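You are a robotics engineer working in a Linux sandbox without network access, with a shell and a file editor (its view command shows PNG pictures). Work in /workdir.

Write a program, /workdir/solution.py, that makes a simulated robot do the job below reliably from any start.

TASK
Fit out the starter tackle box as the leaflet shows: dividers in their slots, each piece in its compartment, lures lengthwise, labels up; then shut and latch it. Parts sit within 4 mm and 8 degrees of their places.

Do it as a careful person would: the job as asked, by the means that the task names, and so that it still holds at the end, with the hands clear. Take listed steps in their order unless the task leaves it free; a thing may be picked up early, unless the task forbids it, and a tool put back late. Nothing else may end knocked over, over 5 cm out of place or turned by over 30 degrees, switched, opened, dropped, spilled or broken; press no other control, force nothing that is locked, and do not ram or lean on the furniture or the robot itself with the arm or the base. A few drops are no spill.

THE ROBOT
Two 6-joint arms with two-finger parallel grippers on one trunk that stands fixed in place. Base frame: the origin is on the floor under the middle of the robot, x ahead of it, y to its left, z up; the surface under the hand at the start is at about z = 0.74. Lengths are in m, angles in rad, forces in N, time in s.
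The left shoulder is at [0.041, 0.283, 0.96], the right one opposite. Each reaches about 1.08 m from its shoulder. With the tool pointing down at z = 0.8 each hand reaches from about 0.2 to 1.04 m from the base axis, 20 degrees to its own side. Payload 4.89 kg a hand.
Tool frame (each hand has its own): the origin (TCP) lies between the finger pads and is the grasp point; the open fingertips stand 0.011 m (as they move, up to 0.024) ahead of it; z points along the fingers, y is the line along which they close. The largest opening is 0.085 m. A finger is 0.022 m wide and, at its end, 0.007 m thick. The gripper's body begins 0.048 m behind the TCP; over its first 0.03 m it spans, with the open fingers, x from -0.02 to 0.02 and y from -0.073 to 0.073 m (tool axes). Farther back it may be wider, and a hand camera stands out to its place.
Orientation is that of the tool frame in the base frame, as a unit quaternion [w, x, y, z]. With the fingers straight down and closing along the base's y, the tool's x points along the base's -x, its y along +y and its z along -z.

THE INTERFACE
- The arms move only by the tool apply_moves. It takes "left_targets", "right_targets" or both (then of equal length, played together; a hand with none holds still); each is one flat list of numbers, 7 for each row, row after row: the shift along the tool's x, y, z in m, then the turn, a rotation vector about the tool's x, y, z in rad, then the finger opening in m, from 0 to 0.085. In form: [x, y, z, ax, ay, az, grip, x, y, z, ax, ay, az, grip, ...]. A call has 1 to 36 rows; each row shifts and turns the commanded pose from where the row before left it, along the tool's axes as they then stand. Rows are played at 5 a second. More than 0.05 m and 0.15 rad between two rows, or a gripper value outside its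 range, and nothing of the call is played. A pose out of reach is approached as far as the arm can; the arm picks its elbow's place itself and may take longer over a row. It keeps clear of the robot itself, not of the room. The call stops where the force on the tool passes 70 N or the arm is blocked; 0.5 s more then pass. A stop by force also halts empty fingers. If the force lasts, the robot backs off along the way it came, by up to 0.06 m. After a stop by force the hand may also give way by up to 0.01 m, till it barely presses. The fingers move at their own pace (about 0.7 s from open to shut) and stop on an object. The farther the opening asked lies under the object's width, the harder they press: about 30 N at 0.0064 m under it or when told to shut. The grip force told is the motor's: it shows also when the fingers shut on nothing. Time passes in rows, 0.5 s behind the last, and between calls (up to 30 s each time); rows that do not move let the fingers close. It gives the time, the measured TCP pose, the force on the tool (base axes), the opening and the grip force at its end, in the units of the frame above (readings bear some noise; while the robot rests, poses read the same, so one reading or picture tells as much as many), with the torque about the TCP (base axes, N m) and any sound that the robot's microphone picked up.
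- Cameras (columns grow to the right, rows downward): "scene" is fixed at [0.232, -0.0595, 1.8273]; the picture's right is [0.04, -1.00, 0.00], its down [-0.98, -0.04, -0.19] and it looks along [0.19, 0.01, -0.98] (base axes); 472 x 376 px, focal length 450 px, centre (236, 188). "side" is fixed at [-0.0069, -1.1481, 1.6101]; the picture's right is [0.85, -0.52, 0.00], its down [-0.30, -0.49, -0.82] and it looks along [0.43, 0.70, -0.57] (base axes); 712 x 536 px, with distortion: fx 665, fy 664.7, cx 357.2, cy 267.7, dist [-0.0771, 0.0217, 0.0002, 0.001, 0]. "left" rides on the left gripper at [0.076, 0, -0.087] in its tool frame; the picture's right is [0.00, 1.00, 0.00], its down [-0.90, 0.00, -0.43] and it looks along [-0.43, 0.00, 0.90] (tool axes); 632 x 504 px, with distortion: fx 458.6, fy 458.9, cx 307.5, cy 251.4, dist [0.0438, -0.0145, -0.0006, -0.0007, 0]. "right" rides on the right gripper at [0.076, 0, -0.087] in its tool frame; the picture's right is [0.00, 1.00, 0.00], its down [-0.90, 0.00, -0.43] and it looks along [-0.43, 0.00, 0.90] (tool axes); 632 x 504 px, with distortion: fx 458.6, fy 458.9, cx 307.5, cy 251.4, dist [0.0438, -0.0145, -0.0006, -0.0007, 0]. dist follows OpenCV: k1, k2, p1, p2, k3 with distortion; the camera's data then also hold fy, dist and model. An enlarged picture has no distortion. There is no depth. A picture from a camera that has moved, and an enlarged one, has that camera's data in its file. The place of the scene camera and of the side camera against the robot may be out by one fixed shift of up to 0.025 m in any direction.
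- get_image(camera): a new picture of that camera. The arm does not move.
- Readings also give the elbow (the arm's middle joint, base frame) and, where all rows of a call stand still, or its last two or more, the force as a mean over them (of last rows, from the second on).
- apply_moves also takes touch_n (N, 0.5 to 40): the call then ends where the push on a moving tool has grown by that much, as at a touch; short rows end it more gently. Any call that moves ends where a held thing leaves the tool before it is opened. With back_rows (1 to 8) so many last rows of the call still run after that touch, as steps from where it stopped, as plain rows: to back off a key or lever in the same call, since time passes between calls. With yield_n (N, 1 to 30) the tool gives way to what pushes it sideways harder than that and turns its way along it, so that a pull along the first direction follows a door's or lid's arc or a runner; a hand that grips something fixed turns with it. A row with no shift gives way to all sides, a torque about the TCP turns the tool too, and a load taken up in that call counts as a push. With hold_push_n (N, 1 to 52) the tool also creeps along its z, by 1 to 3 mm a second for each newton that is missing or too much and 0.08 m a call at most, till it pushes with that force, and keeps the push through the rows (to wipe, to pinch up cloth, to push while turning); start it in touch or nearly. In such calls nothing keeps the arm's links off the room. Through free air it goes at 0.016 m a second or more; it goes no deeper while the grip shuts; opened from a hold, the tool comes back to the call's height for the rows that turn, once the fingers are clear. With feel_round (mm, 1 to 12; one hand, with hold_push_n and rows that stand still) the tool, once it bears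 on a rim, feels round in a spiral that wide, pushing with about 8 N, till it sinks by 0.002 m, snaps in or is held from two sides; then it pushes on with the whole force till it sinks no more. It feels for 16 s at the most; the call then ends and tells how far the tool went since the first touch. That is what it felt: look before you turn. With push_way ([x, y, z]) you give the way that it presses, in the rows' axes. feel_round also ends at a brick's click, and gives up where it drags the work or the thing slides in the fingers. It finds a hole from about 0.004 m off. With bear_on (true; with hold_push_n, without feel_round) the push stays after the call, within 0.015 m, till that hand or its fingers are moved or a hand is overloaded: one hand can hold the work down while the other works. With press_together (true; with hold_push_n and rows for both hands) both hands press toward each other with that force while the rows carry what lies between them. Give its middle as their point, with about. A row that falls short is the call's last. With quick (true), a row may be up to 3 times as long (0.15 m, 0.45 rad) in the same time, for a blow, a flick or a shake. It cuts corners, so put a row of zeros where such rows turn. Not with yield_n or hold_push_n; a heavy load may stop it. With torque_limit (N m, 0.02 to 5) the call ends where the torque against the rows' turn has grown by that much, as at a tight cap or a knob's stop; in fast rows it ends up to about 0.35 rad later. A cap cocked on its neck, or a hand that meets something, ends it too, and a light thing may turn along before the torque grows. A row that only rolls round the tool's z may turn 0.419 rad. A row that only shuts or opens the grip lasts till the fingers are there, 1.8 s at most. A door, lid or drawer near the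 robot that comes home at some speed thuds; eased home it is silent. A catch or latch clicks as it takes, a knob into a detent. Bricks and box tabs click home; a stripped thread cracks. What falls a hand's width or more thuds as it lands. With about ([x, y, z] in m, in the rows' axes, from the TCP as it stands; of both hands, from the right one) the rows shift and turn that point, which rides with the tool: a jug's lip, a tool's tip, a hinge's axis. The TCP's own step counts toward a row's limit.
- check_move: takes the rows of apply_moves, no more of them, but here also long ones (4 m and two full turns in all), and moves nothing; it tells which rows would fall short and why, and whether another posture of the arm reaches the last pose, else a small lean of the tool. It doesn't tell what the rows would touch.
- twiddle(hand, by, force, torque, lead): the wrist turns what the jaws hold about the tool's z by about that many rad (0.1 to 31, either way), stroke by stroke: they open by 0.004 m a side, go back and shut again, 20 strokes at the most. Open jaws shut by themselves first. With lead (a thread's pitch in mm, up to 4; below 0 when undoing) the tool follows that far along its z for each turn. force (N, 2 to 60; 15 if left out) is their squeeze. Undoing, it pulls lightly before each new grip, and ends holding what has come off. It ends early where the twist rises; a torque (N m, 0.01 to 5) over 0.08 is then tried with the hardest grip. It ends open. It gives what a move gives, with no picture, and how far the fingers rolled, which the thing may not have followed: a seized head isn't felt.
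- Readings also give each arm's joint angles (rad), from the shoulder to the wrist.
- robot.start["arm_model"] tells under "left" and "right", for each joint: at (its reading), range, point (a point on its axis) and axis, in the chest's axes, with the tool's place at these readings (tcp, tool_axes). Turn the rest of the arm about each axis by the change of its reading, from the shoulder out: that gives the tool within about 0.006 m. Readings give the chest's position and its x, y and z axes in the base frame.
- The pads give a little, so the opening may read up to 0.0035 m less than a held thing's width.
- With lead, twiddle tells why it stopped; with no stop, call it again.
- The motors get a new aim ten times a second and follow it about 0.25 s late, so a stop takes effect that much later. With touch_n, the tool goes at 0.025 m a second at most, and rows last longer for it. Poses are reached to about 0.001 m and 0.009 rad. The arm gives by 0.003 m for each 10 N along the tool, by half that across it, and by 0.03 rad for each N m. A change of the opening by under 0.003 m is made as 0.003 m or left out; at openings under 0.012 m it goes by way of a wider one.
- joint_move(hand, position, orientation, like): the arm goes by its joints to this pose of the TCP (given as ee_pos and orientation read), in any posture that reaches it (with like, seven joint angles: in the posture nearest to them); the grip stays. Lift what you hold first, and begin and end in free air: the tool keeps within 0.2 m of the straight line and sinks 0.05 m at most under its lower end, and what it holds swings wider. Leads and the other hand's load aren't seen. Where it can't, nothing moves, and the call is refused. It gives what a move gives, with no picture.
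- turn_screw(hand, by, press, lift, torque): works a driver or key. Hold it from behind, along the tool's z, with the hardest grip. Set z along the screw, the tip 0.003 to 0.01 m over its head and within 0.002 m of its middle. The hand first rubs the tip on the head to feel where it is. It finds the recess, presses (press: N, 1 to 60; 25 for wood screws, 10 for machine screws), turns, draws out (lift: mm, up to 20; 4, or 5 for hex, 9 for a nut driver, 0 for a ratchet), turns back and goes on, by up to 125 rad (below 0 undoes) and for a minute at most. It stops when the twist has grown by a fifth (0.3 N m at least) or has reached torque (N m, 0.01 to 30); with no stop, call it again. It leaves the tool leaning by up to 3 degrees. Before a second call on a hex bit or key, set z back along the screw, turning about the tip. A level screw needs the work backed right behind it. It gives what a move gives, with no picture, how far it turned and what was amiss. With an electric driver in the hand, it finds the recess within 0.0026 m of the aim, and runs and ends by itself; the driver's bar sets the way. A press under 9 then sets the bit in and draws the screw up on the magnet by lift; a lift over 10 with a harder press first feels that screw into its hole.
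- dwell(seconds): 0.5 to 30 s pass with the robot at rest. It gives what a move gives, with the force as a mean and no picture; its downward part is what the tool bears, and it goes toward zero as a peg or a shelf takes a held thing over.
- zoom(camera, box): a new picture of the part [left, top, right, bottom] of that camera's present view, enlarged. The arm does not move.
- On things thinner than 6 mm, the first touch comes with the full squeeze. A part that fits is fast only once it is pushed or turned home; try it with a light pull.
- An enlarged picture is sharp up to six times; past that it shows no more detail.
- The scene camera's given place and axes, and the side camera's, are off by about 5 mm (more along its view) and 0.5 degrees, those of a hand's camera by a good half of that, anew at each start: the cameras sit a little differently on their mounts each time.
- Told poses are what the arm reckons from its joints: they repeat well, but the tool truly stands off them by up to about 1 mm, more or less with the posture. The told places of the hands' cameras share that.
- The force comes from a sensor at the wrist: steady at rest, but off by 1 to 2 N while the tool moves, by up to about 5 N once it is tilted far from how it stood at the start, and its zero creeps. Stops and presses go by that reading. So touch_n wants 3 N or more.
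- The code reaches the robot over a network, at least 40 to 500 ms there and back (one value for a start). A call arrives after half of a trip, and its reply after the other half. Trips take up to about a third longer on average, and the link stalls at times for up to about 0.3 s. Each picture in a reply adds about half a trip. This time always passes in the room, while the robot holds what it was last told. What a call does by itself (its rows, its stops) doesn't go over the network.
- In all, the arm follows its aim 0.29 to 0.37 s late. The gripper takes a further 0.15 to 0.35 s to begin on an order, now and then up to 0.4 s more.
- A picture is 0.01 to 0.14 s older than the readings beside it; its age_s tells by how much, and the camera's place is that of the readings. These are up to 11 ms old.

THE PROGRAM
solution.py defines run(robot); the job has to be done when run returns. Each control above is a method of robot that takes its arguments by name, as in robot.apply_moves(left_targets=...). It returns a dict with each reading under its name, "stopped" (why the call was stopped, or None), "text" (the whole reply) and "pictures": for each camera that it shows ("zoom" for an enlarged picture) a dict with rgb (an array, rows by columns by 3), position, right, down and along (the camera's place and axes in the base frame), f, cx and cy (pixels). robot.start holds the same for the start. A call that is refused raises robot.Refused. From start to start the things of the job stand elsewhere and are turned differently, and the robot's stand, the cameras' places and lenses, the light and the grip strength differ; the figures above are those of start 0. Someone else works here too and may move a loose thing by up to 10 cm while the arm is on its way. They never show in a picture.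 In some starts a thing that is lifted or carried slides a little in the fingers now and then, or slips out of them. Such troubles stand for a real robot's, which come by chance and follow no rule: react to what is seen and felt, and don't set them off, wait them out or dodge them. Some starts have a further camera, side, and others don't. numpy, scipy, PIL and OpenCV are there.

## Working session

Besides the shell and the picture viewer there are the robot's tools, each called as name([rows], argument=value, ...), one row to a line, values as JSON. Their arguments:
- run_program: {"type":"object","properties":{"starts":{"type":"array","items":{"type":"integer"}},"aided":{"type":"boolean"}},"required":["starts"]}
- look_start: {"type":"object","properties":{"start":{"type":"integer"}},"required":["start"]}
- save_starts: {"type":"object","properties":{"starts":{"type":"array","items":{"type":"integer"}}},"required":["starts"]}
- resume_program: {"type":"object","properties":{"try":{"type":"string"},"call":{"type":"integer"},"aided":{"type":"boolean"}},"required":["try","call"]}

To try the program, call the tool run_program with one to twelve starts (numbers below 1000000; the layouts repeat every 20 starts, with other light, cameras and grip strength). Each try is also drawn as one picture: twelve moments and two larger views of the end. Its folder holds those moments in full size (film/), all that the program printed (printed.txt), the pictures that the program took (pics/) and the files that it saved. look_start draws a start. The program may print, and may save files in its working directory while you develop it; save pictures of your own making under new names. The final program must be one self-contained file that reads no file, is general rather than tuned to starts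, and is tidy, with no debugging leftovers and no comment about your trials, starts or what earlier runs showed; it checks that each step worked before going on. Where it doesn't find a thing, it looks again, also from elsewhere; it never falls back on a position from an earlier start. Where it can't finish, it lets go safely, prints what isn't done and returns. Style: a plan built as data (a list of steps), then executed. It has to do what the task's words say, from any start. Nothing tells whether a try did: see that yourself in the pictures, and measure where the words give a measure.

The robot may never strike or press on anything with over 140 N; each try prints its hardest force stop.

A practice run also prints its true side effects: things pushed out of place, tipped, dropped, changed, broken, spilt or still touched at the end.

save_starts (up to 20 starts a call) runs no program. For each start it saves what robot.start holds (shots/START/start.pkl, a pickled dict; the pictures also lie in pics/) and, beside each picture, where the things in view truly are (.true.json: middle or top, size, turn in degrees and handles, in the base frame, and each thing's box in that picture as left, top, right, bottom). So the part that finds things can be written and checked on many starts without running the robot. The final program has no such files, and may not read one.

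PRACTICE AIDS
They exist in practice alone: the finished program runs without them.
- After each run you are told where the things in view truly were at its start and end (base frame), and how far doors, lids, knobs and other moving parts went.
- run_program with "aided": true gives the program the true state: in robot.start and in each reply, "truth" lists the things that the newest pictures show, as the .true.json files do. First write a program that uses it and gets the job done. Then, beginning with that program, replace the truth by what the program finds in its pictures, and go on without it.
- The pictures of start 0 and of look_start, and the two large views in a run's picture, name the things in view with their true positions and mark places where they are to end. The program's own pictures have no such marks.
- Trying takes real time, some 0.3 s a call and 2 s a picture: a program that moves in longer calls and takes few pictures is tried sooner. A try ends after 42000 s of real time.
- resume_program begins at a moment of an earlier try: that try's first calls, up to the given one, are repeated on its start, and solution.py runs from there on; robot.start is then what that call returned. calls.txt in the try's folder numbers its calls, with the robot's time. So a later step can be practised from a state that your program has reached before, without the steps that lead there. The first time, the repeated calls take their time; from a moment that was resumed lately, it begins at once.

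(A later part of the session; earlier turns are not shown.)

```bash
cd /workdir && cat src/44_job.py && cat dev/ed.py
```

```text
# ---------------------------------------------------------------- picking parts up

class Picking(LidWork):
    """`grasp` tells what a hand holds, and `load` how that was picked. `misses` lists the
    grasps and checks that have failed on parts as they lie now."""

    def __init__(self, robot):
        super().__init__(robot)
        self.grasp = self.load = None
        self.misses = []

    def ways(self, name):
        return ways_to_hold(self.parts[name], self.seen[name])

    def over(self, grasp, rise):
        """A pose on the way out from a grasp: straight off the part first, then straight up."""
        shape, frame = self.ways(grasp.name)[grasp.way]
        off = rise if shape.kind == "divider" else min(rise, shape.depth + 0.004)
        tool = grasp_pose(shape, frame, grasp.turn, grasp.lean)
        return unwound(grasp.hand, moved(tool, off * frame.axes[:, 2] + (rise - off) * UP))

    # ------------------------------------------------------------ choosing a grasp

    def room(self, hand, poses, blocks, opening, partner=None):
        """How clear the hand is in all the poses, of things and of its own limits."""
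        partner = PARK[other_hand(hand)] if partner is None else partner
        gap = self.arms.clearance(hand, poses, blocks, opening, partner).min()
        return min(gap, 0.02, 0.13 * arm_shape(hand, poses)[0].min())

    def partner(self, grasp):
        """Where the other hand is during a grasp."""
        return fork_track(self.box, grasp.fork, [grasp.lid])[0][0] if grasp.fork else PARK[other_hand(grasp.hand)]

    def gets_to(self, grasp):
        """Whether there is a way to a grasp from the hand's parking place."""
        return bool(self.arms.route(grasp.hand, self.over(grasp, HOVER), self.blocks(lid=grasp.lid),
                                    self.opening(grasp), self.partner(grasp), PARK[grasp.hand]))

    def grips_wall(self, tool, opening):
        """Whether a wall of the box is between the fingertips."""
        span = np.outer(np.linspace(-0.5, 0.5, 40), [0, opening, 0]) + [0, 0, finger_tip(opening) - 0.004]
        return gap_to_blocks(tool[:3] + span @ tool_axes(tool).T, wall_blocks(self.box)) < 0

    def grasp_room(self, grasp, opening=None):
        """How clear the hand is on its way down to a part, by default with the least opening.
        There is none at all if the part would be lifted against something, or a wall be gripped."""
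        name, hand, frame = grasp.name, grasp.hand, self.seen[grasp.name]
        opening, partner = opening or self.openings(grasp)[-1], self.partner(grasp)
        poses = np.array([self.over(grasp, rise) for rise in (0, 0.035, HOVER)])
        rising = placed(load_shape(PARTS[name], frame, poses[0]), stacked(poses[0], *np.linspace(0.01, HOVER, 5)))
        overhead = [block for block in self.blocks(lid=grasp.lid) if block.name in ("lid", "leaflet")]
        if min(gap_to_block(rising, block).min() for block in overhead) < 0.002:
            return -1.0
        if self.box.covers(frame.origin, BOX_HALF + 0.03) and self.grips_wall(poses[0], opening):
            return -1.0
        # Beside a wall of the box the fingers may pass more closely.
        if self.box.covers(frame.origin, BOX_HALF + 0.01):
            return 0.002 + self.room(hand, poses, self.solids(name, "table", lid=grasp.lid), opening, partner)
        left_out = name, "table", "rack" if self.in_rack(frame) else None
        return self.room(hand, poses, self.blocks(*left_out, lid=grasp.lid), opening, partner)

    def openings(self, grasp):
        """Openings for the way down to a part, from the usual one to the least."""
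        shape, frame = self.ways(grasp.name)[grasp.way]
        return np.linspace(open_width(shape), shape.width + (0.004 if self.in_box(frame) else 0.008), 4)

    def opening(self, grasp):
        """The widest opening that leaves ample room, or nearly as much as the least one does."""
        wanted = min(0.009, self.grasp_room(grasp) - 0.001)
        return next(opening for opening in self.openings(grasp) if self.grasp_room(grasp, opening) >= wanted)

    def release_rooms(self, grasp):
        """How clear the hand is over the part's place, for each turn that it may have there."""
        part, rooms = PARTS[grasp.name], {}
        blocks = self.blocks(grasp.name, "table", "box", "latch", lid=LID_OPEN)
        for turn_by in place_turns(part, grasp.turn, grasp.lean):
            tool = grasp_pose(part, self.place(grasp.name), turn_by, grasp.lean)
            rooms[turn_by] = self.room(grasp.hand, stacked(tool, 0.025, 0.05, 0.11), blocks, release_width(part))
        return rooms

    def placing_grasps(self, name):
        """The grasps with which a part can be put into its place, and their merits."""
        options = []
        for hand, lean in product(HANDS, LEANS):
            grasps = [Grasp(name, hand, turn_by, lean) for turn_by in grasp_turns(PARTS[name])]
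            rooms = [max(self.release_rooms(grasp).values(), default=0) for grasp in grasps[:2]]
            options += [(room - 0.07 * abs(lean), grasp) for grasp, room in zip(grasps, cycle(rooms)) if room > 0.002]
        return options

    def best_grasp(self, options, least_room):
        """The best option with that much room, if any; the other hand holds the lid away if it must."""
        for angle in (None, *np.radians([60, 45, 30])):
            grasps = options
            if angle:
                forks = {hand: self.forks([other_hand(hand)], angle)[:4] for hand in HANDS}
                grasps = [(merit, grasp._replace(fork=fork, lid=angle))
                          for merit, grasp in options for fork in forks[grasp.hand]]
            rated = [(self.grasp_room(grasp), merit, grasp) for merit, grasp in grasps]
            rated.sort(key=lambda entry: -entry[0] - entry[1])
            for grasp in [grasp for room, _, grasp in rated if room > least_room][:8]:
                if self.gets_to(grasp):
                    return grasp
        return None

    def passing_grasps(self, name, able):
        """The grasps that merely lift a part, and their merits; the hands `able` can place it."""
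        options = []
        for way, (shape, frame) in enumerate(self.ways(name)):
            merit = -0.02 * way - 0.12 * abs(frame.axes[2, 1])
            for hand, lean, turn_by in product(HANDS, LEANS, grasp_turns(shape)):
                placer = hand if shape.remedy == SET_ASIDE else other_hand(hand)
                grasp = Grasp(name, hand, turn_by, lean, way)
                options.append((merit + 0.04 * (placer in able) - 0.07 * abs(lean), grasp))
        return options

    def choose_grasp(self, name, least_rooms):
        """A grasp that takes a part to its place, or else one that only lifts it; else None."""
        shape, frame = self.ways(name)[0]
        placing = self.placing_grasps(name)
        passing = self.passing_grasps(name, {grasp.hand for _, grasp in placing})
        for options, least_room in product((passing,) if shape.remedy else (placing, passing), least_rooms):
            options = [(merit - 0.01 * frame.xy[1] * mirror(grasp.hand)[1] - 0.02 * self.misses.count(grasp[:5]), grasp)
                       for merit, grasp in options]
            grasp = self.best_grasp(options, least_room)
            if grasp:
                return grasp
        return None

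    # ------------------------------------------------------------ taking hold

    def aim_at(self, grasp, reach):
        """Corrects the pose of an upright part from where the hand is, unless the box's walls
        are in the way. One that has fallen, or been searched for twice, need not show from here."""
        name, before = grasp.name, self.seen[grasp.name]
        if not before.upright or self.in_box(before):
            return
        excused = name in self.fallen or self.searches[name] > 1
        if not self.locate(name, [self.picture(grasp.hand)], before, reach) and not excused:
            self.arms.line(grasp.hand, self.over(grasp, HOVER))
            if name in DIVIDERS and name not in self.last_seen:
                self.seek_rack()
            self.lose(name, self.seen[name])
            raise Trouble(f"the {name} is no longer where it was")
        if abs(wrap(self.seen[name].yaw - before.yaw)) > 0.5 and PARTS[name].kind == "lure":
            raise Trouble(f"the {name} lies the other way round")

    def close_in(self, grasp):
        """Brings the open fingers to just over a part. A divider shows best from the side."""
        hand, (shape, frame) = grasp.hand, self.ways(grasp.name)[grasp.way]
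        down, offsets = self.over(grasp, 0), product((-0.03, 0), (0.03, -0.03)) if shape.kind == "divider" else ()
        lookout = self.first_clear(hand, [moved(down, tool_axes(down) @ [*offset, -HOVER]) for offset in offsets])
        self.go(hand, self.over(grasp, HOVER) if lookout is None else lookout, grip=self.opening(grasp))
        self.aim_at(grasp, 0.014)
        top = max(shape.height + 0.006, (RIM + 0.004 - frame.level) * self.in_box(frame), 0.015)
        above = top - tip_height(shape)
        self.arms.line(hand, self.over(grasp, 0.05), self.over(grasp, above), rest=2)
        if shape.kind != "divider":
            self.aim_at(grasp, 0.005)
            self.arms.line(hand, self.over(grasp, above))

    def take_hold(self, grasp, shape):
        """Lowers the fingers round a part and shuts them; tells whether they are on it."""
        arms, hand, down = self.arms, grasp.hand, self.over(grasp, 0)
        opening, slack = arms.grip[hand], 0.006 if shape.kind in ("plate", "wheel", "pinch") else 0.002
        stopped = arms.line(hand, self.over(grasp, shape.depth + 0.004), down, step=0.005, touch_n=4)
        if stopped and arms.aim[hand][2] > down[2] + slack:
            return False
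        arms.set_grip(hand, shut_width(shape))
        if arms.holds(hand) and arms.gap(hand) < shape.width + 0.004:
            return True
        arms.set_grip(hand, opening)
        return False

    def lift_free(self, grasp, shape, unloaded):
        """Lifts a part a little. If the force tells that the box comes along, it sets that down again."""
        arms, hand, off = self.arms, grasp.hand, self.over(grasp, shape.depth + 0.004)
        arms.line(hand, off, self.over(grasp, 0.025), step=0.008)
        if shape.kind != "ball" and self.in_box(self.seen[grasp.name]) and arms.weigh(hand) > unloaded + BOX_LIFT:
            arms.line(hand, off, self.over(grasp, 0), step=0.005, touch_n=8)
            arms.set_grip(hand, self.opening(grasp))
            return False
        return True

    def pick(self, grasp):
        arms, name, hand = self.arms, grasp.name, grasp.hand
        if grasp.fork:
            self.hold_lid(grasp.lid, grasp.fork)
        self.park(other_hand(hand))
        self.close_in(grasp)
        (shape, _), frame, unloaded = self.ways(name)[grasp.way], self.seen[name], arms.weigh(hand)
        held, tool = self.take_hold(grasp, shape), arms.measured(hand)
        held = held and self.lift_free(grasp, shape, unloaded)
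        arms.line(hand, self.over(grasp, HOVER), step=0.02 if arms.holds(hand) else 0.012, rest=1)
        if held and arms.holds(hand):
            self.lose(name, frame)
            # In the box a divider shows too little to be held exactly enough for its slot.
            roughly = shape.kind == "divider" and self.in_box(frame)
            self.take_load(grasp, Load(shape._replace(remedy=SET_ASIDE) if roughly else shape, frame, tool))
            self.lay_lid_back()
            return
        if shape.remedy or not held:
            self.misses.append(grasp[:5])
        # A divider that slips in the rack most likely stands there still.
        in_slot = held and name in DIVIDERS and frame.upright and self.in_rack(frame)
        self.lose(name, frame, fallen=not in_slot)
        if in_slot:
            self.seen[name] = frame
        raise Trouble(f"the {name} has not come along" if held else f"the fingers missed the {name}")

    def forget_misses(self, name):
        self.misses = [miss for miss in self.misses if miss[0] != name]

    def take_load(self, grasp, load):
        self.grasp, self.load = grasp, load
        self.arms.load[grasp.hand] = load_shape(PARTS[grasp.name], load.frame, load.tool)

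    def forget_load(self):
        self.arms.load[self.grasp.hand] = NO_LOAD
        self.forget_misses(self.grasp.name)
        self.grasp = self.load = None

    def check_load(self):
        """Notes it if the part is no longer between the fingers."""
        if self.grasp and not self.arms.holds(self.grasp.hand):
            name, hand = self.grasp[:2]
            below = Frame(*self.arms.aim[hand][:2], self.arms.aim[hand][5])
            self.lose(name, below.shifted(0, 0, 0, self.ground(below)), fallen=True)
            self.forget_load()
            raise Trouble(f"the {name} has slipped out")

    def free_spots(self):
        """Places on the table that are well clear of everything, from its middle outward."""
        points = self.table[0].world(grid(*self.table[1] - 0.07, 0.03, 0.02)).reshape(-1, 3)
        points = points[gap_to_blocks(points[:, None], self.blocks("table")) > 0.075]
        return sorted(points[:, :2], key=lambda point: np.hypot(point[0] - 0.5, point[1]))[:60]

    def set_aside(self):
        """Sets the held part down on a free spot, and sees how it has come to lie."""
        (name, hand, turn_by, lean), shape = self.grasp[:4], self.load.shape
        self.park(other_hand(hand))
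        for spot, yaw in product(self.free_spots(), ALL_ROUND[::3]):
            frame = Frame(*spot, yaw)
            above, _, down = poses = stacked(unwound(hand, grasp_pose(shape, frame, turn_by, lean)), 0.06, 0.03, 0)
            room = self.room(hand, poses, self.blocks("table"), release_width(shape))
            if room > 0.015 and self.first_clear(hand, [above]) is not None:
                self.go(hand, above)
                self.check_load()
                self.arms.line(hand, down, step=0.005, touch_n=4)
                self.arms.set_grip(hand, release_width(shape))
                self.forget_load()
                self.arms.rise(hand, 0.05, step=0.012)
                self.fallen.discard(name)
                self.lose(name, frame, fallen=bool(shape.remedy))
                self.examine(name, frame)
                return
        raise Trouble(f"there is no free spot for the {name}")

    # ------------------------------------------------------------ turning a fallen part up

    def choose_meeting(self, point):
        """The other hand's grasp, and the poses of both hands as it takes the held part over at a point."""
        name, giver = self.grasp[:2]
        part, taker, blocks = PARTS[name], other_hand(giver), self.blocks()
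        options = [(merit, grasp) for merit, grasp in self.placing_grasps(name) if grasp.hand == taker]
        lean = max(options)[1].lean if options else 0
        best = (0.004, None)
        for frame in meeting_frames(part, taker, point):
            give = unwound(giver, carried(self.load.tool, self.load.frame, frame))
            poses = between([PARK[giver], give, backed(give, 0.06)], 0.03, 0.1)
            giving = self.room(giver, poses, blocks, self.arms.gap(giver))
            for turn_by in grasp_turns(part) if giving > best[0] else ():
                take = grasp_pose(part, frame, turn_by, lean)
                poses = np.array([backed(take, distance) for distance in (0, 0.04, 0.08)])
                taking = self.room(taker, poses, blocks, open_width(part), give)
                merit = min(giving, taking) - 0.0005 * (np.hypot(*give[3:5]) ** 2 + np.hypot(*take[3:5]) ** 2)
                if merit > best[0]:
                    best = merit, (Grasp(name, taker, turn_by, lean), frame, give, take)
        return best[1]

    def see_held_divider(self, frame):
        """Where the divider between the two hands truly is."""
        pictures = [self.picture(hand) for hand in HANDS]
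        found = polish(pictures, GLARING, fit_part(pictures, GLARING, frame, LOOSE)[0], LOOSE)
        return found if rating_of(pictures, GLARING, found) > 0.45 else frame

    def hand_over(self):
        """The other hand takes the held part by its top, if the hands can meet."""
        arms, (name, giver) = self.arms, self.grasp[:2]
        arms.load[giver] = NO_LOAD
        self.load = self.load._replace(shape=self.load.shape._replace(remedy=SET_ASIDE))
        meeting = next(filter(None, map(self.choose_meeting, MEETINGS)), None)
        if meeting is None:
            return
        grasp, frame, give, take = meeting
        part, taker = PARTS[name], grasp.hand
        self.park(taker)
        self.go(giver, give)
        self.go(taker, backed(take, 0.08), grip=open_width(part))
        self.check_load()
        if part is DIVIDER:
            frame = self.see_held_divider(frame)
        take = grasp_pose(part, frame, grasp.turn, grasp.lean)
        take[5] = arms.aim[taker][5] + wrap(take[5] - arms.aim[taker][5])
        arms.line(taker, backed(take, 0.06))
        if arms.line(taker, backed(take, 0.025), step=0.012) or arms.line(taker, take, step=0.005, touch_n=4):
            arms.line(taker, backed(take, 0.08), step=0.012)
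            raise Trouble(f"the {taker} hand met something beside the {name}")
        arms.set_grip(taker, shut_width(part))
        if not arms.holds(taker):
            arms.line(taker, backed(take, 0.08), step=0.012)
            raise Trouble(f"the {taker} hand has not got the {name}")
        arms.set_grip(giver, min(0.085, arms.gap(giver) + 0.02))
        arms.line(giver, backed(arms.aim[giver], 0.06), step=0.012)
        # A tin is not held exactly enough now to go straight into its compartment.
        self.take_load(grasp, Load(part if name in DIVIDERS else part._replace(remedy=SET_ASIDE), frame, take))
        self.park(giver)


def sub(path,old,new,count=1):
    p='/workdir/src/'+path if not path.startswith('/') else path; s=open(p).read()
    assert s.count(old)>=1,(path,old[:60])
    assert count!=1 or s.count(old)==1,('many',path,old[:60])
    open(p,'w').write(s.replace(old,new))
def cut(path,start,end,new):
    p='/workdir/src/'+path if not path.startswith('/') else path; s=open(p).read()
    a=s.index(start); b=s.index(end,a+1) if end else len(s)
    open(p,'w').write(s[:a]+new+s[b:])
```

```bash
cd /workdir && cat src/26_close.py src/28_fallen.py
```

```text
# ---------------------------------------------------------------- fitting a part closely

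# The least rating, and the least share of its colour, by which a part is recognised.
LEAST_FIT = {"tin": (0.3, 0.2), "lure": (0.45, 0.4), "ball": (0.58, 0.3), "divider": (0.4, 0.45)}
# A search in all six ways that a pose can be off.
LOOSE = np.array([0.006] * 3 + [0.2] * 3)


def circle(radius, count=24):
    return radius * unit(np.arange(count) * 2 * np.pi / count)


def surface(part):
    """Points on a part's outside (a lure's without its hooks and lip), in its own frame."""
    half = np.array([part.length, part.width, part.height]) / 2
    if part.kind == "divider":
        points = np.array(list(product((-1, 1), repeat=3))) * half
    elif part.kind == "tin":
        points = np.array([[x, y, z] for x, y in circle(half[0]) for z in (-half[2], half[2])])
    elif part.kind == "ball":
        points = half[[0, 0, 0]] * [[x, y, np.sin(up)]
                                    for up in np.linspace(-1.5, 1.5, 21) for x, y in circle(np.cos(up))]
    else:
        places, radii = np.array(LURE_BODIES[part.length]) / 1000
        points = np.array([[x, y + part.axis, z * half[2] / radii.max()]
                           for x, radius in zip(places, radii) for y, z in circle(radius, 16)])
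    return points + [0, 0, half[2]]


def inside(part, frame, share=1.0):
    """Points from a part's centre out to that share of the way to its outside."""
    centre = centre_of(part, frame)
    return (centre + (frame.world(surface(part)) - centre) * np.linspace(0.1, share, 12)[:, None, None]).reshape(-1, 3)


def silhouette(picture, points, count=56):
    """Evenly spread points of a convex body's outline, and the outward directions there."""
    pixels = picture.project(points).astype(np.float32)
    corners = cv2.convexHull(pixels, returnPoints=False).ravel()
    corners = np.r_[corners, corners[0]]
    run = np.r_[0, np.cumsum(np.linalg.norm(np.diff(pixels[corners], axis=0), axis=1))]
    spots = (np.arange(count) + 0.5) * run[-1] / count
    outline = np.stack([np.interp(spots, run, points[corners, axis]) for axis in range(3)], -1)
    sides = np.diff(points[corners], axis=0)[np.clip(np.searchsorted(run, spots) - 1, 0, len(run) - 2)]
    outward = np.cross(sides, outline - picture.position)
    return outline, outward / (np.linalg.norm(outward, axis=1, keepdims=True) + 1e-12)


def displaced(points, centre, changes):
    """The points under each of several shifts and turns about the centre."""
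    spun = np.einsum("nij,...j->n...i", turn(changes[:, 3:]), points - centre)
    return centre + spun + changes[:, :3].reshape(-1, *[1] * (points.ndim - 1), 3)


def changed(part, frame, change):
    return frame_about(part, centre_of(part, frame) + change[:3], turn(change[3:]) @ frame.axes)


def seen_mean(values, free, least=0.6):
    """The mean over what is in view, lowered if that is less than the share `least`."""
    return (values * free).sum(-1) / np.maximum(free.sum(-1), least * free.shape[-1])


def colour_step(picture, part, inner, outer):
    """How clearly the part's colour ends between pairs of points (1 is clear), and
    whether both are in view."""
    tint, light, free = picture.tints(np.stack([inner, outer]))
    off = np.min([np.linalg.norm(tint - TINTS[colour], axis=-1) for colour in part.colours], axis=0)
    step = (off[1] - off[0]) / (off[1] + off[0] + 0.15) + part.relief * (light[0] - light[1])
    return step / (0.4 + part.relief / 2), free.all(0)


def rate_outline(picture, part, frame, changes, reach):
    """For each change of the pose, from -1 to 1: does the part's colour end at its outline?"""
    outline, outward = silhouette(picture, frame.world(surface(part)))
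    inner, outer = (displaced(outline + out * outward, centre_of(part, frame), changes)
                    for out in (-min(reach, 0.4 * part.width), reach))
    step, free = colour_step(picture, part, inner, outer)
    return seen_mean(np.clip(step, -1, 1), free)


def rate_label(picture, part, frame, changes, _):
    """For each change of the pose, from -1 to 1: does the label's ring show?"""
    probes = frame.world([np.c_[circle(part.ring + more, 40), np.full(40, part.height)]
                          for more in (0, -0.0011, 0.0011)])
    _, light, free = picture.tints(displaced(probes, centre_of(part, frame), changes))
    light = -light if "yellow" in part.colours else light
    return seen_mean(np.clip((light[:, 0] - light[:, 1:].max(1)) / 0.25, -0.3, 1), free.all(1))


def rate_border(picture, part, frame, changes, reach):
    """For each change of the pose, from -1 to 1: does the lid's white border show?"""
    corners = np.array([[-1, 1], [-1, -1], [1, -1], [1, 1]]) * (BOX_HALF - 0.002)
    corners = frame.world(np.c_[corners, np.full(4, 0.75 * part.height)])
    sides = np.repeat(np.diff(corners, axis=0), 16, axis=0)
    border = np.repeat(corners[:3], 16, axis=0) + sides * np.tile(np.linspace(0.03, 0.97, 16), 3)[:, None]
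    across = np.cross(sides, border - picture.position)
    across *= (0.003 + reach) / np.linalg.norm(across, axis=1, keepdims=True)
    probes = border + np.array([0, -1, 1])[:, None, None] * across
    tint, light, free = picture.tints(displaced(probes, centre_of(part, frame), changes))
    white = light - np.linalg.norm(tint, axis=-1)
    rating = np.clip((white[:, 0] - np.maximum(white[:, 1:].max(1), -0.9)) / 0.25, -0.3, 1)
    return seen_mean(rating, free.all(1), 0.25)


def fit_part(pictures, part, frame, spread, rate=rate_outline):
    """The pose near `frame` that fits the pictures best, and its rating. `spread` bounds
    the search: shifts along and turns about the base's axes."""
    chance, spread = np.random.default_rng(0), np.array(spread, float)
    for count in (2500, 600, 400, 300, 200, 200):
        changes = chance.uniform(-1, 1, (count, 6)) * spread
        changes[0] = 0
        reach = np.clip(0.4 * spread[0], 0.0008, 0.003)
        ratings = np.mean([rate(picture, part, frame, changes, reach) for picture in pictures], axis=0)
        best = changes[np.argsort(-ratings)[:1 if count > 200 else 4]].mean(0)
        frame = changed(part, frame, best)
        spread /= 2.2
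    return frame, ratings.max()


def polish(pictures, part, frame, spread):
    """Brings a part's outline onto the nearest edges of its colour, by least squares."""
    spread = np.array(spread, float)
    for reach in (0.003, 0.002, 0.0012, 0.0012):
        offsets, slopes, wanted = np.linspace(-reach, reach, 31), [], []
        for picture in pictures:
            outline, outward = silhouette(picture, frame.world(surface(part)), 100)
            probes = outline + offsets[:, None, None] * outward
            step, free = colour_step(picture, part, probes - 0.0006 * outward, probes + 0.0006 * outward)
            peak = np.maximum(step - 0.6 * step.max(0), 0) + 1e-9
            weight = np.clip(2 * step.max(0) - 0.5, 0, 1) * free.all(0) / 4e-4
            slopes.append(np.c_[outward, np.cross(outline - centre_of(part, frame), outward)] * weight[:, None])
            wanted.append(offsets @ peak / peak.sum(0) * weight)
        slopes, wanted = np.concatenate(slopes) * spread, np.concatenate(wanted)
        fit = least_squares(lambda share: np.r_[slopes @ share - wanted, share], np.zeros(6), loss="cauchy")
        frame = changed(part, frame, fit.x * spread)
    return frame


def rating_of(pictures, part, frame):
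    return np.mean([rate_outline(picture, part, frame, np.zeros((1, 6)), 0.001) for picture in pictures])


def colour_share(picture, part, frame):
    """How much of what shows of the part has its colour."""
    centre = centre_of(part, frame)
    outline, _ = silhouette(picture, frame.world(surface(part)))
    tones, free = picture.tones(np.concatenate([centre + (outline - centre) * k for k in (0.5, 0.7)]))
    return seen_mean(likeness(tones, *part.colours), free)


def fit_upright(pictures, part, frame, reach):
    """Fits a part that stands or lies the right way up: its pose and the rating."""
    spread = [reach, reach, 0, 0, 0, {"lure": 25 * reach, "divider": 12 * reach}.get(part.kind, 0)]
    starts = [frame, frame.shifted(0, 2 * part.axis, np.pi)] if part.kind == "lure" else [frame]
    rate = {"tin": rate_label, "ball": rate_edges}.get(part.kind, rate_outline)
    return max((fit_part(pictures, part, start, spread, rate) for start in starts), key=lambda fit: fit[1])


def shaded(part):
    """How a piece looks on the box's dark floor, where orange dividers tint what is white."""
    return part._replace(colours=("cream",) if part.colours == ("white",) else part.colours, relief=0.8)


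def recognise(pictures, part, frame, reach):
    """The pose of a part that is the right way up within reach of `frame`, else None."""
    frame, rating = fit_upright(pictures, part, frame, reach)
    share = np.mean([colour_share(picture, part, frame) for picture in pictures])
    least_rating, least_share = LEAST_FIT[part.kind]
    return frame if rating > least_rating and share > least_share else None


def carve(pictures, part, place):
    """The biggest lump of space round a place that has the part's colour from all sides."""
    points = np.stack([place.world(grid(0.09, 0.09, 0.002, z - place.level)) for z in np.arange(0, 0.08, 0.002)])
    views = [picture.tones(points) for picture in pictures]
    against = sum((1 - likeness(tones, *part.colours)) * free for tones, free in views)
    lumps, _ = ndimage.label((against < 0.5) & (sum(free * 1 for _, free in views) > 1))
    return points[lumps == 1 + np.bincount(lumps.ravel(), minlength=2)[1:].argmax()]


def fit_divider(pictures, lump, level):
    """A divider's pose however it lies, from the lump that shows it; else None. Most
    likely it lies flat on what is under it, which is `level` over the table."""
    centre, axes = lump.mean(0), np.linalg.eigh(np.cov(lump.T))[1][:, [2, 0, 1]]
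    axes *= np.linalg.det(axes)
    flat = spin(np.arctan2(axes[1, 0], axes[0, 0])) @ turn([np.pi / 2, 0, 0])
    starts = [(centre, axes @ turn([roll, 0, 0]), LOOSE, 0.0) for roll in ALL_ROUND[:6]]
    starts.append((np.r_[centre[:2], TABLE + level + DIVIDER.width / 2], flat, LOOSE * [1, 1, 0, 0, 0, 1], 0.08))
    best = (0.0, None)
    for centre, axes, spread, favour in starts:
        frame, _ = fit_part(pictures, GLARING, frame_about(DIVIDER, centre, axes), 2 * spread)
        frame = polish(pictures, GLARING, polish(pictures, GLARING, frame, spread), spread)
        rating, centre = rating_of(pictures, GLARING, frame) + favour, centre_of(DIVIDER, frame)
        if rating > max(best[0], 0.5 + favour) and centre[2] > TABLE + level - 0.003:
            axes = frame.axes * ([1, 1, 1] if frame.axes[2, 2] > 0 else [-1, 1, -1])
            best = rating, frame_about(DIVIDER, centre, axes if axes[2, 1] > 0 else axes * [-1, -1, 1])
    return best[1]


def slot_error(picture, place):
    """How far from where it belongs a divider's top edge shows, at the worse of its ends."""
    side = np.copysign(DIVIDER.width / 2, -place.local(picture.position)[1])
    edge = place.world([[along, side, DIVIDER.height] for along in np.linspace(-0.023, 0.023, 16)])
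    outward = np.cross(place.axes[:, 0], edge - picture.position)
    outward /= np.linalg.norm(outward, axis=1, keepdims=True) * np.sign(side)
    offsets = np.arange(-0.008, 0.008, 0.0002)
    logs, free = picture.sample(edge + offsets[:, None, None] * outward)
    orange = np.exp(logs - picture.table) @ [1, -1, 0]
    fading = -ndimage.gaussian_filter1d(orange, 2, axis=0, order=1)
    halves = seen_mean(fading.reshape(-1, 2, 8), free.reshape(-1, 2, 8), 0.5)
    return abs(offsets[halves.argmax(0)]).max() if halves.max(0).min() > 0.015 else np.inf


def lid_frame(box, angle):
    centre = box.world(lid_point(angle, 0, HINGE[0]))
    return frame_about(LID, centre, box.axes @ turn([-angle, 0, 0]))


def lid_rating(picture, box, angle):
    """How well the lid shows at about that angle."""
    spread = [0.004, 0.004, 0.004, 0.04, 0.04, 0.04]
    return fit_part([picture], LID, lid_frame(box, angle), spread, rate_border)[1]


def fit_shut_box(picture, box, reach):
    """The shut box's pose from its lid, else None."""
    lid, rating = fit_part([picture], LID, lid_frame(box, 0.0), [reach, reach, 0, 0, 0, 4 * reach], rate_border)
    return Frame(*lid.xy, lid.yaw) if rating > 0.6 else None


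def shows(picture, points, *colours):
    """The share of the points that have one of the colours."""
    tones, free = picture.tones(points)
    return seen_mean(likeness(tones, *colours), free)


def is_latched(picture, box):
    hook, flap = (box.world(grid(0.02, 0.001, 0.001, z).reshape(-1, 3) + [0, v, 0])
                  for v, z in ((-0.091, 0.047), (-0.119, 0.018)))
    return shows(picture, hook, "orange", "overexposed orange") > 0.5 > shows(picture, flap, "orange")


# ---------------------------------------------------------------- finding a piece that has fallen

RADIAL = np.c_[circle(1, 28), np.zeros(28)]
# How much a piece's colours count beside its edges, and the least rating by which it is
# found; plain colours are the most easily mistaken.
COLOUR_WEIGHT = 0.4
LEAST_FALLEN = {"pink": 0.33, "blue": 0.52, "green": 0.52, "purple": 0.52, "red": 0.52,
                "yellow": 0.6, "dark": 0.6, "white": 0.72}


def edges_of(picture, part, frame):
    """Points on the edges that a piece shows to a picture, and the directions across them."""
    if not part.rims:
        return silhouette(picture, frame.world(surface(part)))
    radial = np.tile(RADIAL, (len(part.rims), 1))
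    radii, heights = np.repeat([rim[:2] for rim in part.rims], len(RADIAL), axis=0).T
    points = radial * radii[:, None] + heights[:, None] * UP
    sight = frame.local(picture.position) - points
    shown = ((sight * radial).sum(1) > 0) | (heights == part.height * (sight[0, 2] > 0))
    across = np.cross(np.cross(UP, radial), sight)[shown] @ frame.axes.T
    return frame.world(points[shown]), across / np.linalg.norm(across, axis=1, keepdims=True)


def skin_of(picture, part, frame):
    """The patches of a piece that a picture sees: colours, points, and each point's share."""
    if not part.rims:
        centre, (outline, _) = centre_of(part, frame), silhouette(picture, frame.world(surface(part)), 20)
        return [(part.colours, np.concatenate([centre + (outline - centre) * k for k in (0.4, 0.75)]),
                 np.full(40, 1 / 40))]
    patches = [(part.rims[0][2], 0.018 * RADIAL, -UP, 0.01),
               (part.rims[-1][2], 0.018 * RADIAL + part.height * UP, UP, 0.01)]
    patches += [(colour, radius * RADIAL + (low + high) / 2 * UP, RADIAL, high - low)
                for (radius, low, colour), (_, high, _) in zip(part.rims, part.rims[1:])]
    sight = frame.local(picture.position) - part.height / 2 * UP
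    areas = np.array([np.maximum(normal @ sight, np.zeros(len(RADIAL))) * size for *_, normal, size in patches])
    return [((colour,), frame.world(points[area > 0]), area[area > 0] / areas.sum())
            for (colour, points, *_), area in zip(patches, areas) if area.any()]


def rate_skin(picture, part, frame, changes):
    """For each change of the pose, from 0 to 1: do the piece's colours show?"""
    rating = 0
    for colours, points, shares in skin_of(picture, part, frame):
        tones, free = picture.tones(displaced(points, centre_of(part, frame), changes))
        rating = rating + (likeness(tones, *colours) * free) @ shares
    return rating


def rate_edges(picture, part, frame, changes, reach):
    """For each change of the pose: do the piece's edges show, and its colours between them?"""
    centre, (points, across) = centre_of(part, frame), edges_of(picture, part, frame)
    along = np.cross(across, points - picture.position)
    along /= np.linalg.norm(along, axis=1, keepdims=True)
    logs, free = picture.sample(displaced(points + reach * np.array([across, -across, along, -along]), centre, changes))
    steps = np.linalg.norm(logs[:, ::2] - logs[:, 1::2], axis=-1)
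    rating = seen_mean((steps[:, 0] - steps[:, 1]) / (steps.sum(1) + 0.3), free.all(1), 0.75)
    return rating + COLOUR_WEIGHT * rate_skin(picture, part, frame, changes)


class Ballot:
    """Lets a picture vote for the centres at which a piece may lie."""

    def __init__(self, picture, part, centres):
        self.picture, self.part = picture, part
        self.pixels = (picture.project(centres) / 2).astype(np.float32)
        slopes = cv2.Sobel(picture.logs, -1, 1, 0) + 1j * cv2.Sobel(picture.logs, -1, 0, 1)
        edges = (slopes ** 2).sum(-1) / ((abs(slopes) ** 2).sum(-1) + 0.5)
        layers = {"straight": edges.real, "slanting": edges.imag}
        for colours in [rim[2:] for rim in part.rims] or [part.colours]:
            layers[colours] = 0.7 * COLOUR_WEIGHT * likeness(tones_of(*picture.tint_of(picture.logs)), *colours)
        self.layers = {key: cv2.pyrDown(cv2.GaussianBlur(np.float32(layer * picture.free), (0, 0), 1.5))
                       for key, layer in layers.items()}

    def votes(self, frame):
        """How well each centre suits the piece if it is turned as in `frame`."""
        project, votes = self.picture.project, 0
        edges, across = edges_of(self.picture, self.part, frame)
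        ways = (project(edges + 1e-4 * across) - project(edges)) @ [1, 1j]
        ways = (ways / abs(ways)) ** 2 / len(ways)
        for key, points, weights in [("straight", edges, ways.real), ("slanting", edges, ways.imag),
                                     *skin_of(self.picture, self.part, frame)]:
            cells = np.round((project(points) - project(centre_of(self.part, frame))) / 2).astype(int)
            reach = abs(cells).max()
            kernel = np.zeros((2 * reach + 1,) * 2)
            np.add.at(kernel, tuple((cells + reach).T[::-1]), weights)
            votes = votes + cv2.filter2D(self.layers[key], -1, kernel, borderType=cv2.BORDER_CONSTANT)
        return cv2.remap(votes, self.pixels, None, cv2.INTER_LINEAR)


def attitude(yaw, tilt):
    """Axes whose x is raised by `tilt` and whose y stays level."""
    return spin(yaw) @ turn([0, -tilt, 0])


def attitudes(part):
    """A coarse choice of the ways in which a piece may be turned."""
    if part.kind == "lure":
        return [attitude(yaw, tilt) for yaw in np.arange(24) * np.pi / 12 for tilt in (-0.8, -0.4, 0, 0.4, 0.8)]
    return [attitude(yaw, tilt) for tilt in ALL_ROUND[:7 if part.rims else 1]
            for yaw in np.linspace(0, 2 * np.pi, max(1, round(16 * np.sin(tilt))), endpoint=False)]


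def underside(part, axes):
    """How far under its centre a part reaches when it is turned so."""
    return -((surface(part) - part.height / 2 * UP) @ axes[2]).min()


def likely_poses(pictures, part, place, solids):
    """The poses round a place, outside the solid things, for which the pictures vote most:
    of all, and of each tilt."""
    floor = Frame(*place.xy, 0)
    centres = np.stack([floor.world(grid(0.08, 0.08, 0.002, z)).reshape(-1, 3) for z in np.arange(0.008, 0.06, 0.003)])
    clear = gap_to_blocks(centres[..., None, :], solids) > part.height / 2 - 0.004
    ballots, poses = [Ballot(picture, part, centres) for picture in pictures], []
    for axes in attitudes(part):
        votes = sum(ballot.votes(frame_about(part, floor.world(0.025 * UP), axes)) for ballot in ballots)
        votes *= clear & (centres[..., 2] > TABLE + underside(part, axes) - 0.004)
        for _ in range(4 if part.kind == "ball" else 1):
            centre = centres.reshape(-1, 3)[votes.argmax()]
            poses.append((votes.max(), frame_about(part, centre, axes)))
            votes[np.linalg.norm(centres - centre, axis=-1) < 0.01] = 0
    frames = [frame for _, frame in sorted(poses, key=lambda entry: -entry[0])]
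    best_of_tilt = {tuple(np.round(frame.axes[2], 2)): frame for frame in reversed(frames)}
    return list(dict.fromkeys([*frames[:5], *best_of_tilt.values()]))


def label_rating(pictures, part, frame):
    """How well a tin's label shows; middling if it is turned away from all the pictures."""
    facing = [picture for picture in pictures if frame.local(picture.position)[2] > 0.04]
    return fit_part(facing, part, frame, LOOSE / 3, rate_label)[1] if facing else 0.35


def hooks_rating(picture, part, frame, side):
    """How well the shank of the tail hook shows, as a thin line, on one side of a lure."""
    along = np.linspace(-0.032, -0.019, 14) - (part.length - 0.073) / 5
    lines = np.broadcast_arrays(along, side * np.arange(0.0085, 0.0166, 0.0004)[:, None], part.height / 2)
    logs, free = picture.sample(frame.world(np.stack(lines, -1)))
    logs = logs.mean(1)
    return free.all() * np.sqrt(max(((logs[3:-3] - logs[:-6]) * (logs[3:-3] - logs[6:])).sum(1).max(), 0))


def squared_up(part, frame, ground):
    """The same pose without the turns that make no difference, and lying flat or on edge
    if it nearly does. `ground` tells the level of what is under a place."""
    x, _, z = frame.axes.T
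    centre = centre_of(part, frame)
    yaw, tilt = (np.arctan2(-z[1], -z[0]), np.arccos(z[2])) if part.rims else (frame.yaw, np.arcsin(x[2]))
    square = attitude(yaw, np.round(tilt / (np.pi / 2)) * np.pi / 2)
    level = TABLE + ground(Frame(*centre[:2], 0))
    lowest, sunk = level + underside(part, square), centre[2] < level + underside(part, frame.axes) - 0.004
    if abs(wrap(4 * tilt)) < (1.75 if sunk else 1) and centre[2] < lowest + 0.004:
        return frame_about(part, np.r_[centre[:2], lowest], square)
    return frame_about(part, centre, attitude(yaw, tilt))


def cuts_box(part, frame, solids):
    """Whether a tin would reach into a wall of the box or through a divider."""
    walls = [block for block in solids if block.name in ("wall", *DIVIDERS)]
    return bool(part.rims) and gap_to_blocks(inside(part, frame, 0.8), walls) < 0


def is_plausible(pictures, part, frame, solids):
    """A piece shows some of its colours, and is not inside something else."""
    colours = np.mean([rate_skin(picture, part, frame, np.zeros((1, 6))) for picture in pictures])
    clear = gap_to_blocks(centre_of(part, frame)[None], solids) > part.height / 2 - 0.005
    return colours > 0.2 and clear and not cuts_box(part, frame, solids)


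def fit_fallen(pictures, part, place, solids, ground):
    """A piece near a place, however it lies: the piece with its hooks on the side on which
    they show, and its pose or else None."""
    def fit(start):
        return fit_part(pictures, body, start, [0.005] * 3 + [0.3 * (part.kind != "ball")] * 3, rate_edges)

    body = shaded(part)._replace(axis=0.0)
    fits = [found for found in map(fit, likely_poses(pictures, body, place, solids))
            if is_plausible(pictures, body, found[0], solids)]
    frame, rating = max(fits, key=lambda found: found[1], default=(None, 0))
    if rating < LEAST_FALLEN[part.colours[0]]:
        return part, None
    if part.rims:
        fits = (frame, rating), fit(changed(body, frame, np.r_[0, 0, 0, np.pi * frame.axes[:, 0]]))
        frame, _ = max(fits, key=lambda found: found[1] + 0.5 * label_rating(pictures, body, found[0]))
    frame = squared_up(body, frame, ground)
    if part.kind == "lure":
        side = max((-1, 1), key=lambda side: sum(hooks_rating(picture, body, frame, side) for picture in pictures))
        part = part._replace(axis=-side * abs(part.axis))
    return part, frame_of(frame.world([0, -part.axis, 0]), frame.axes)
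```

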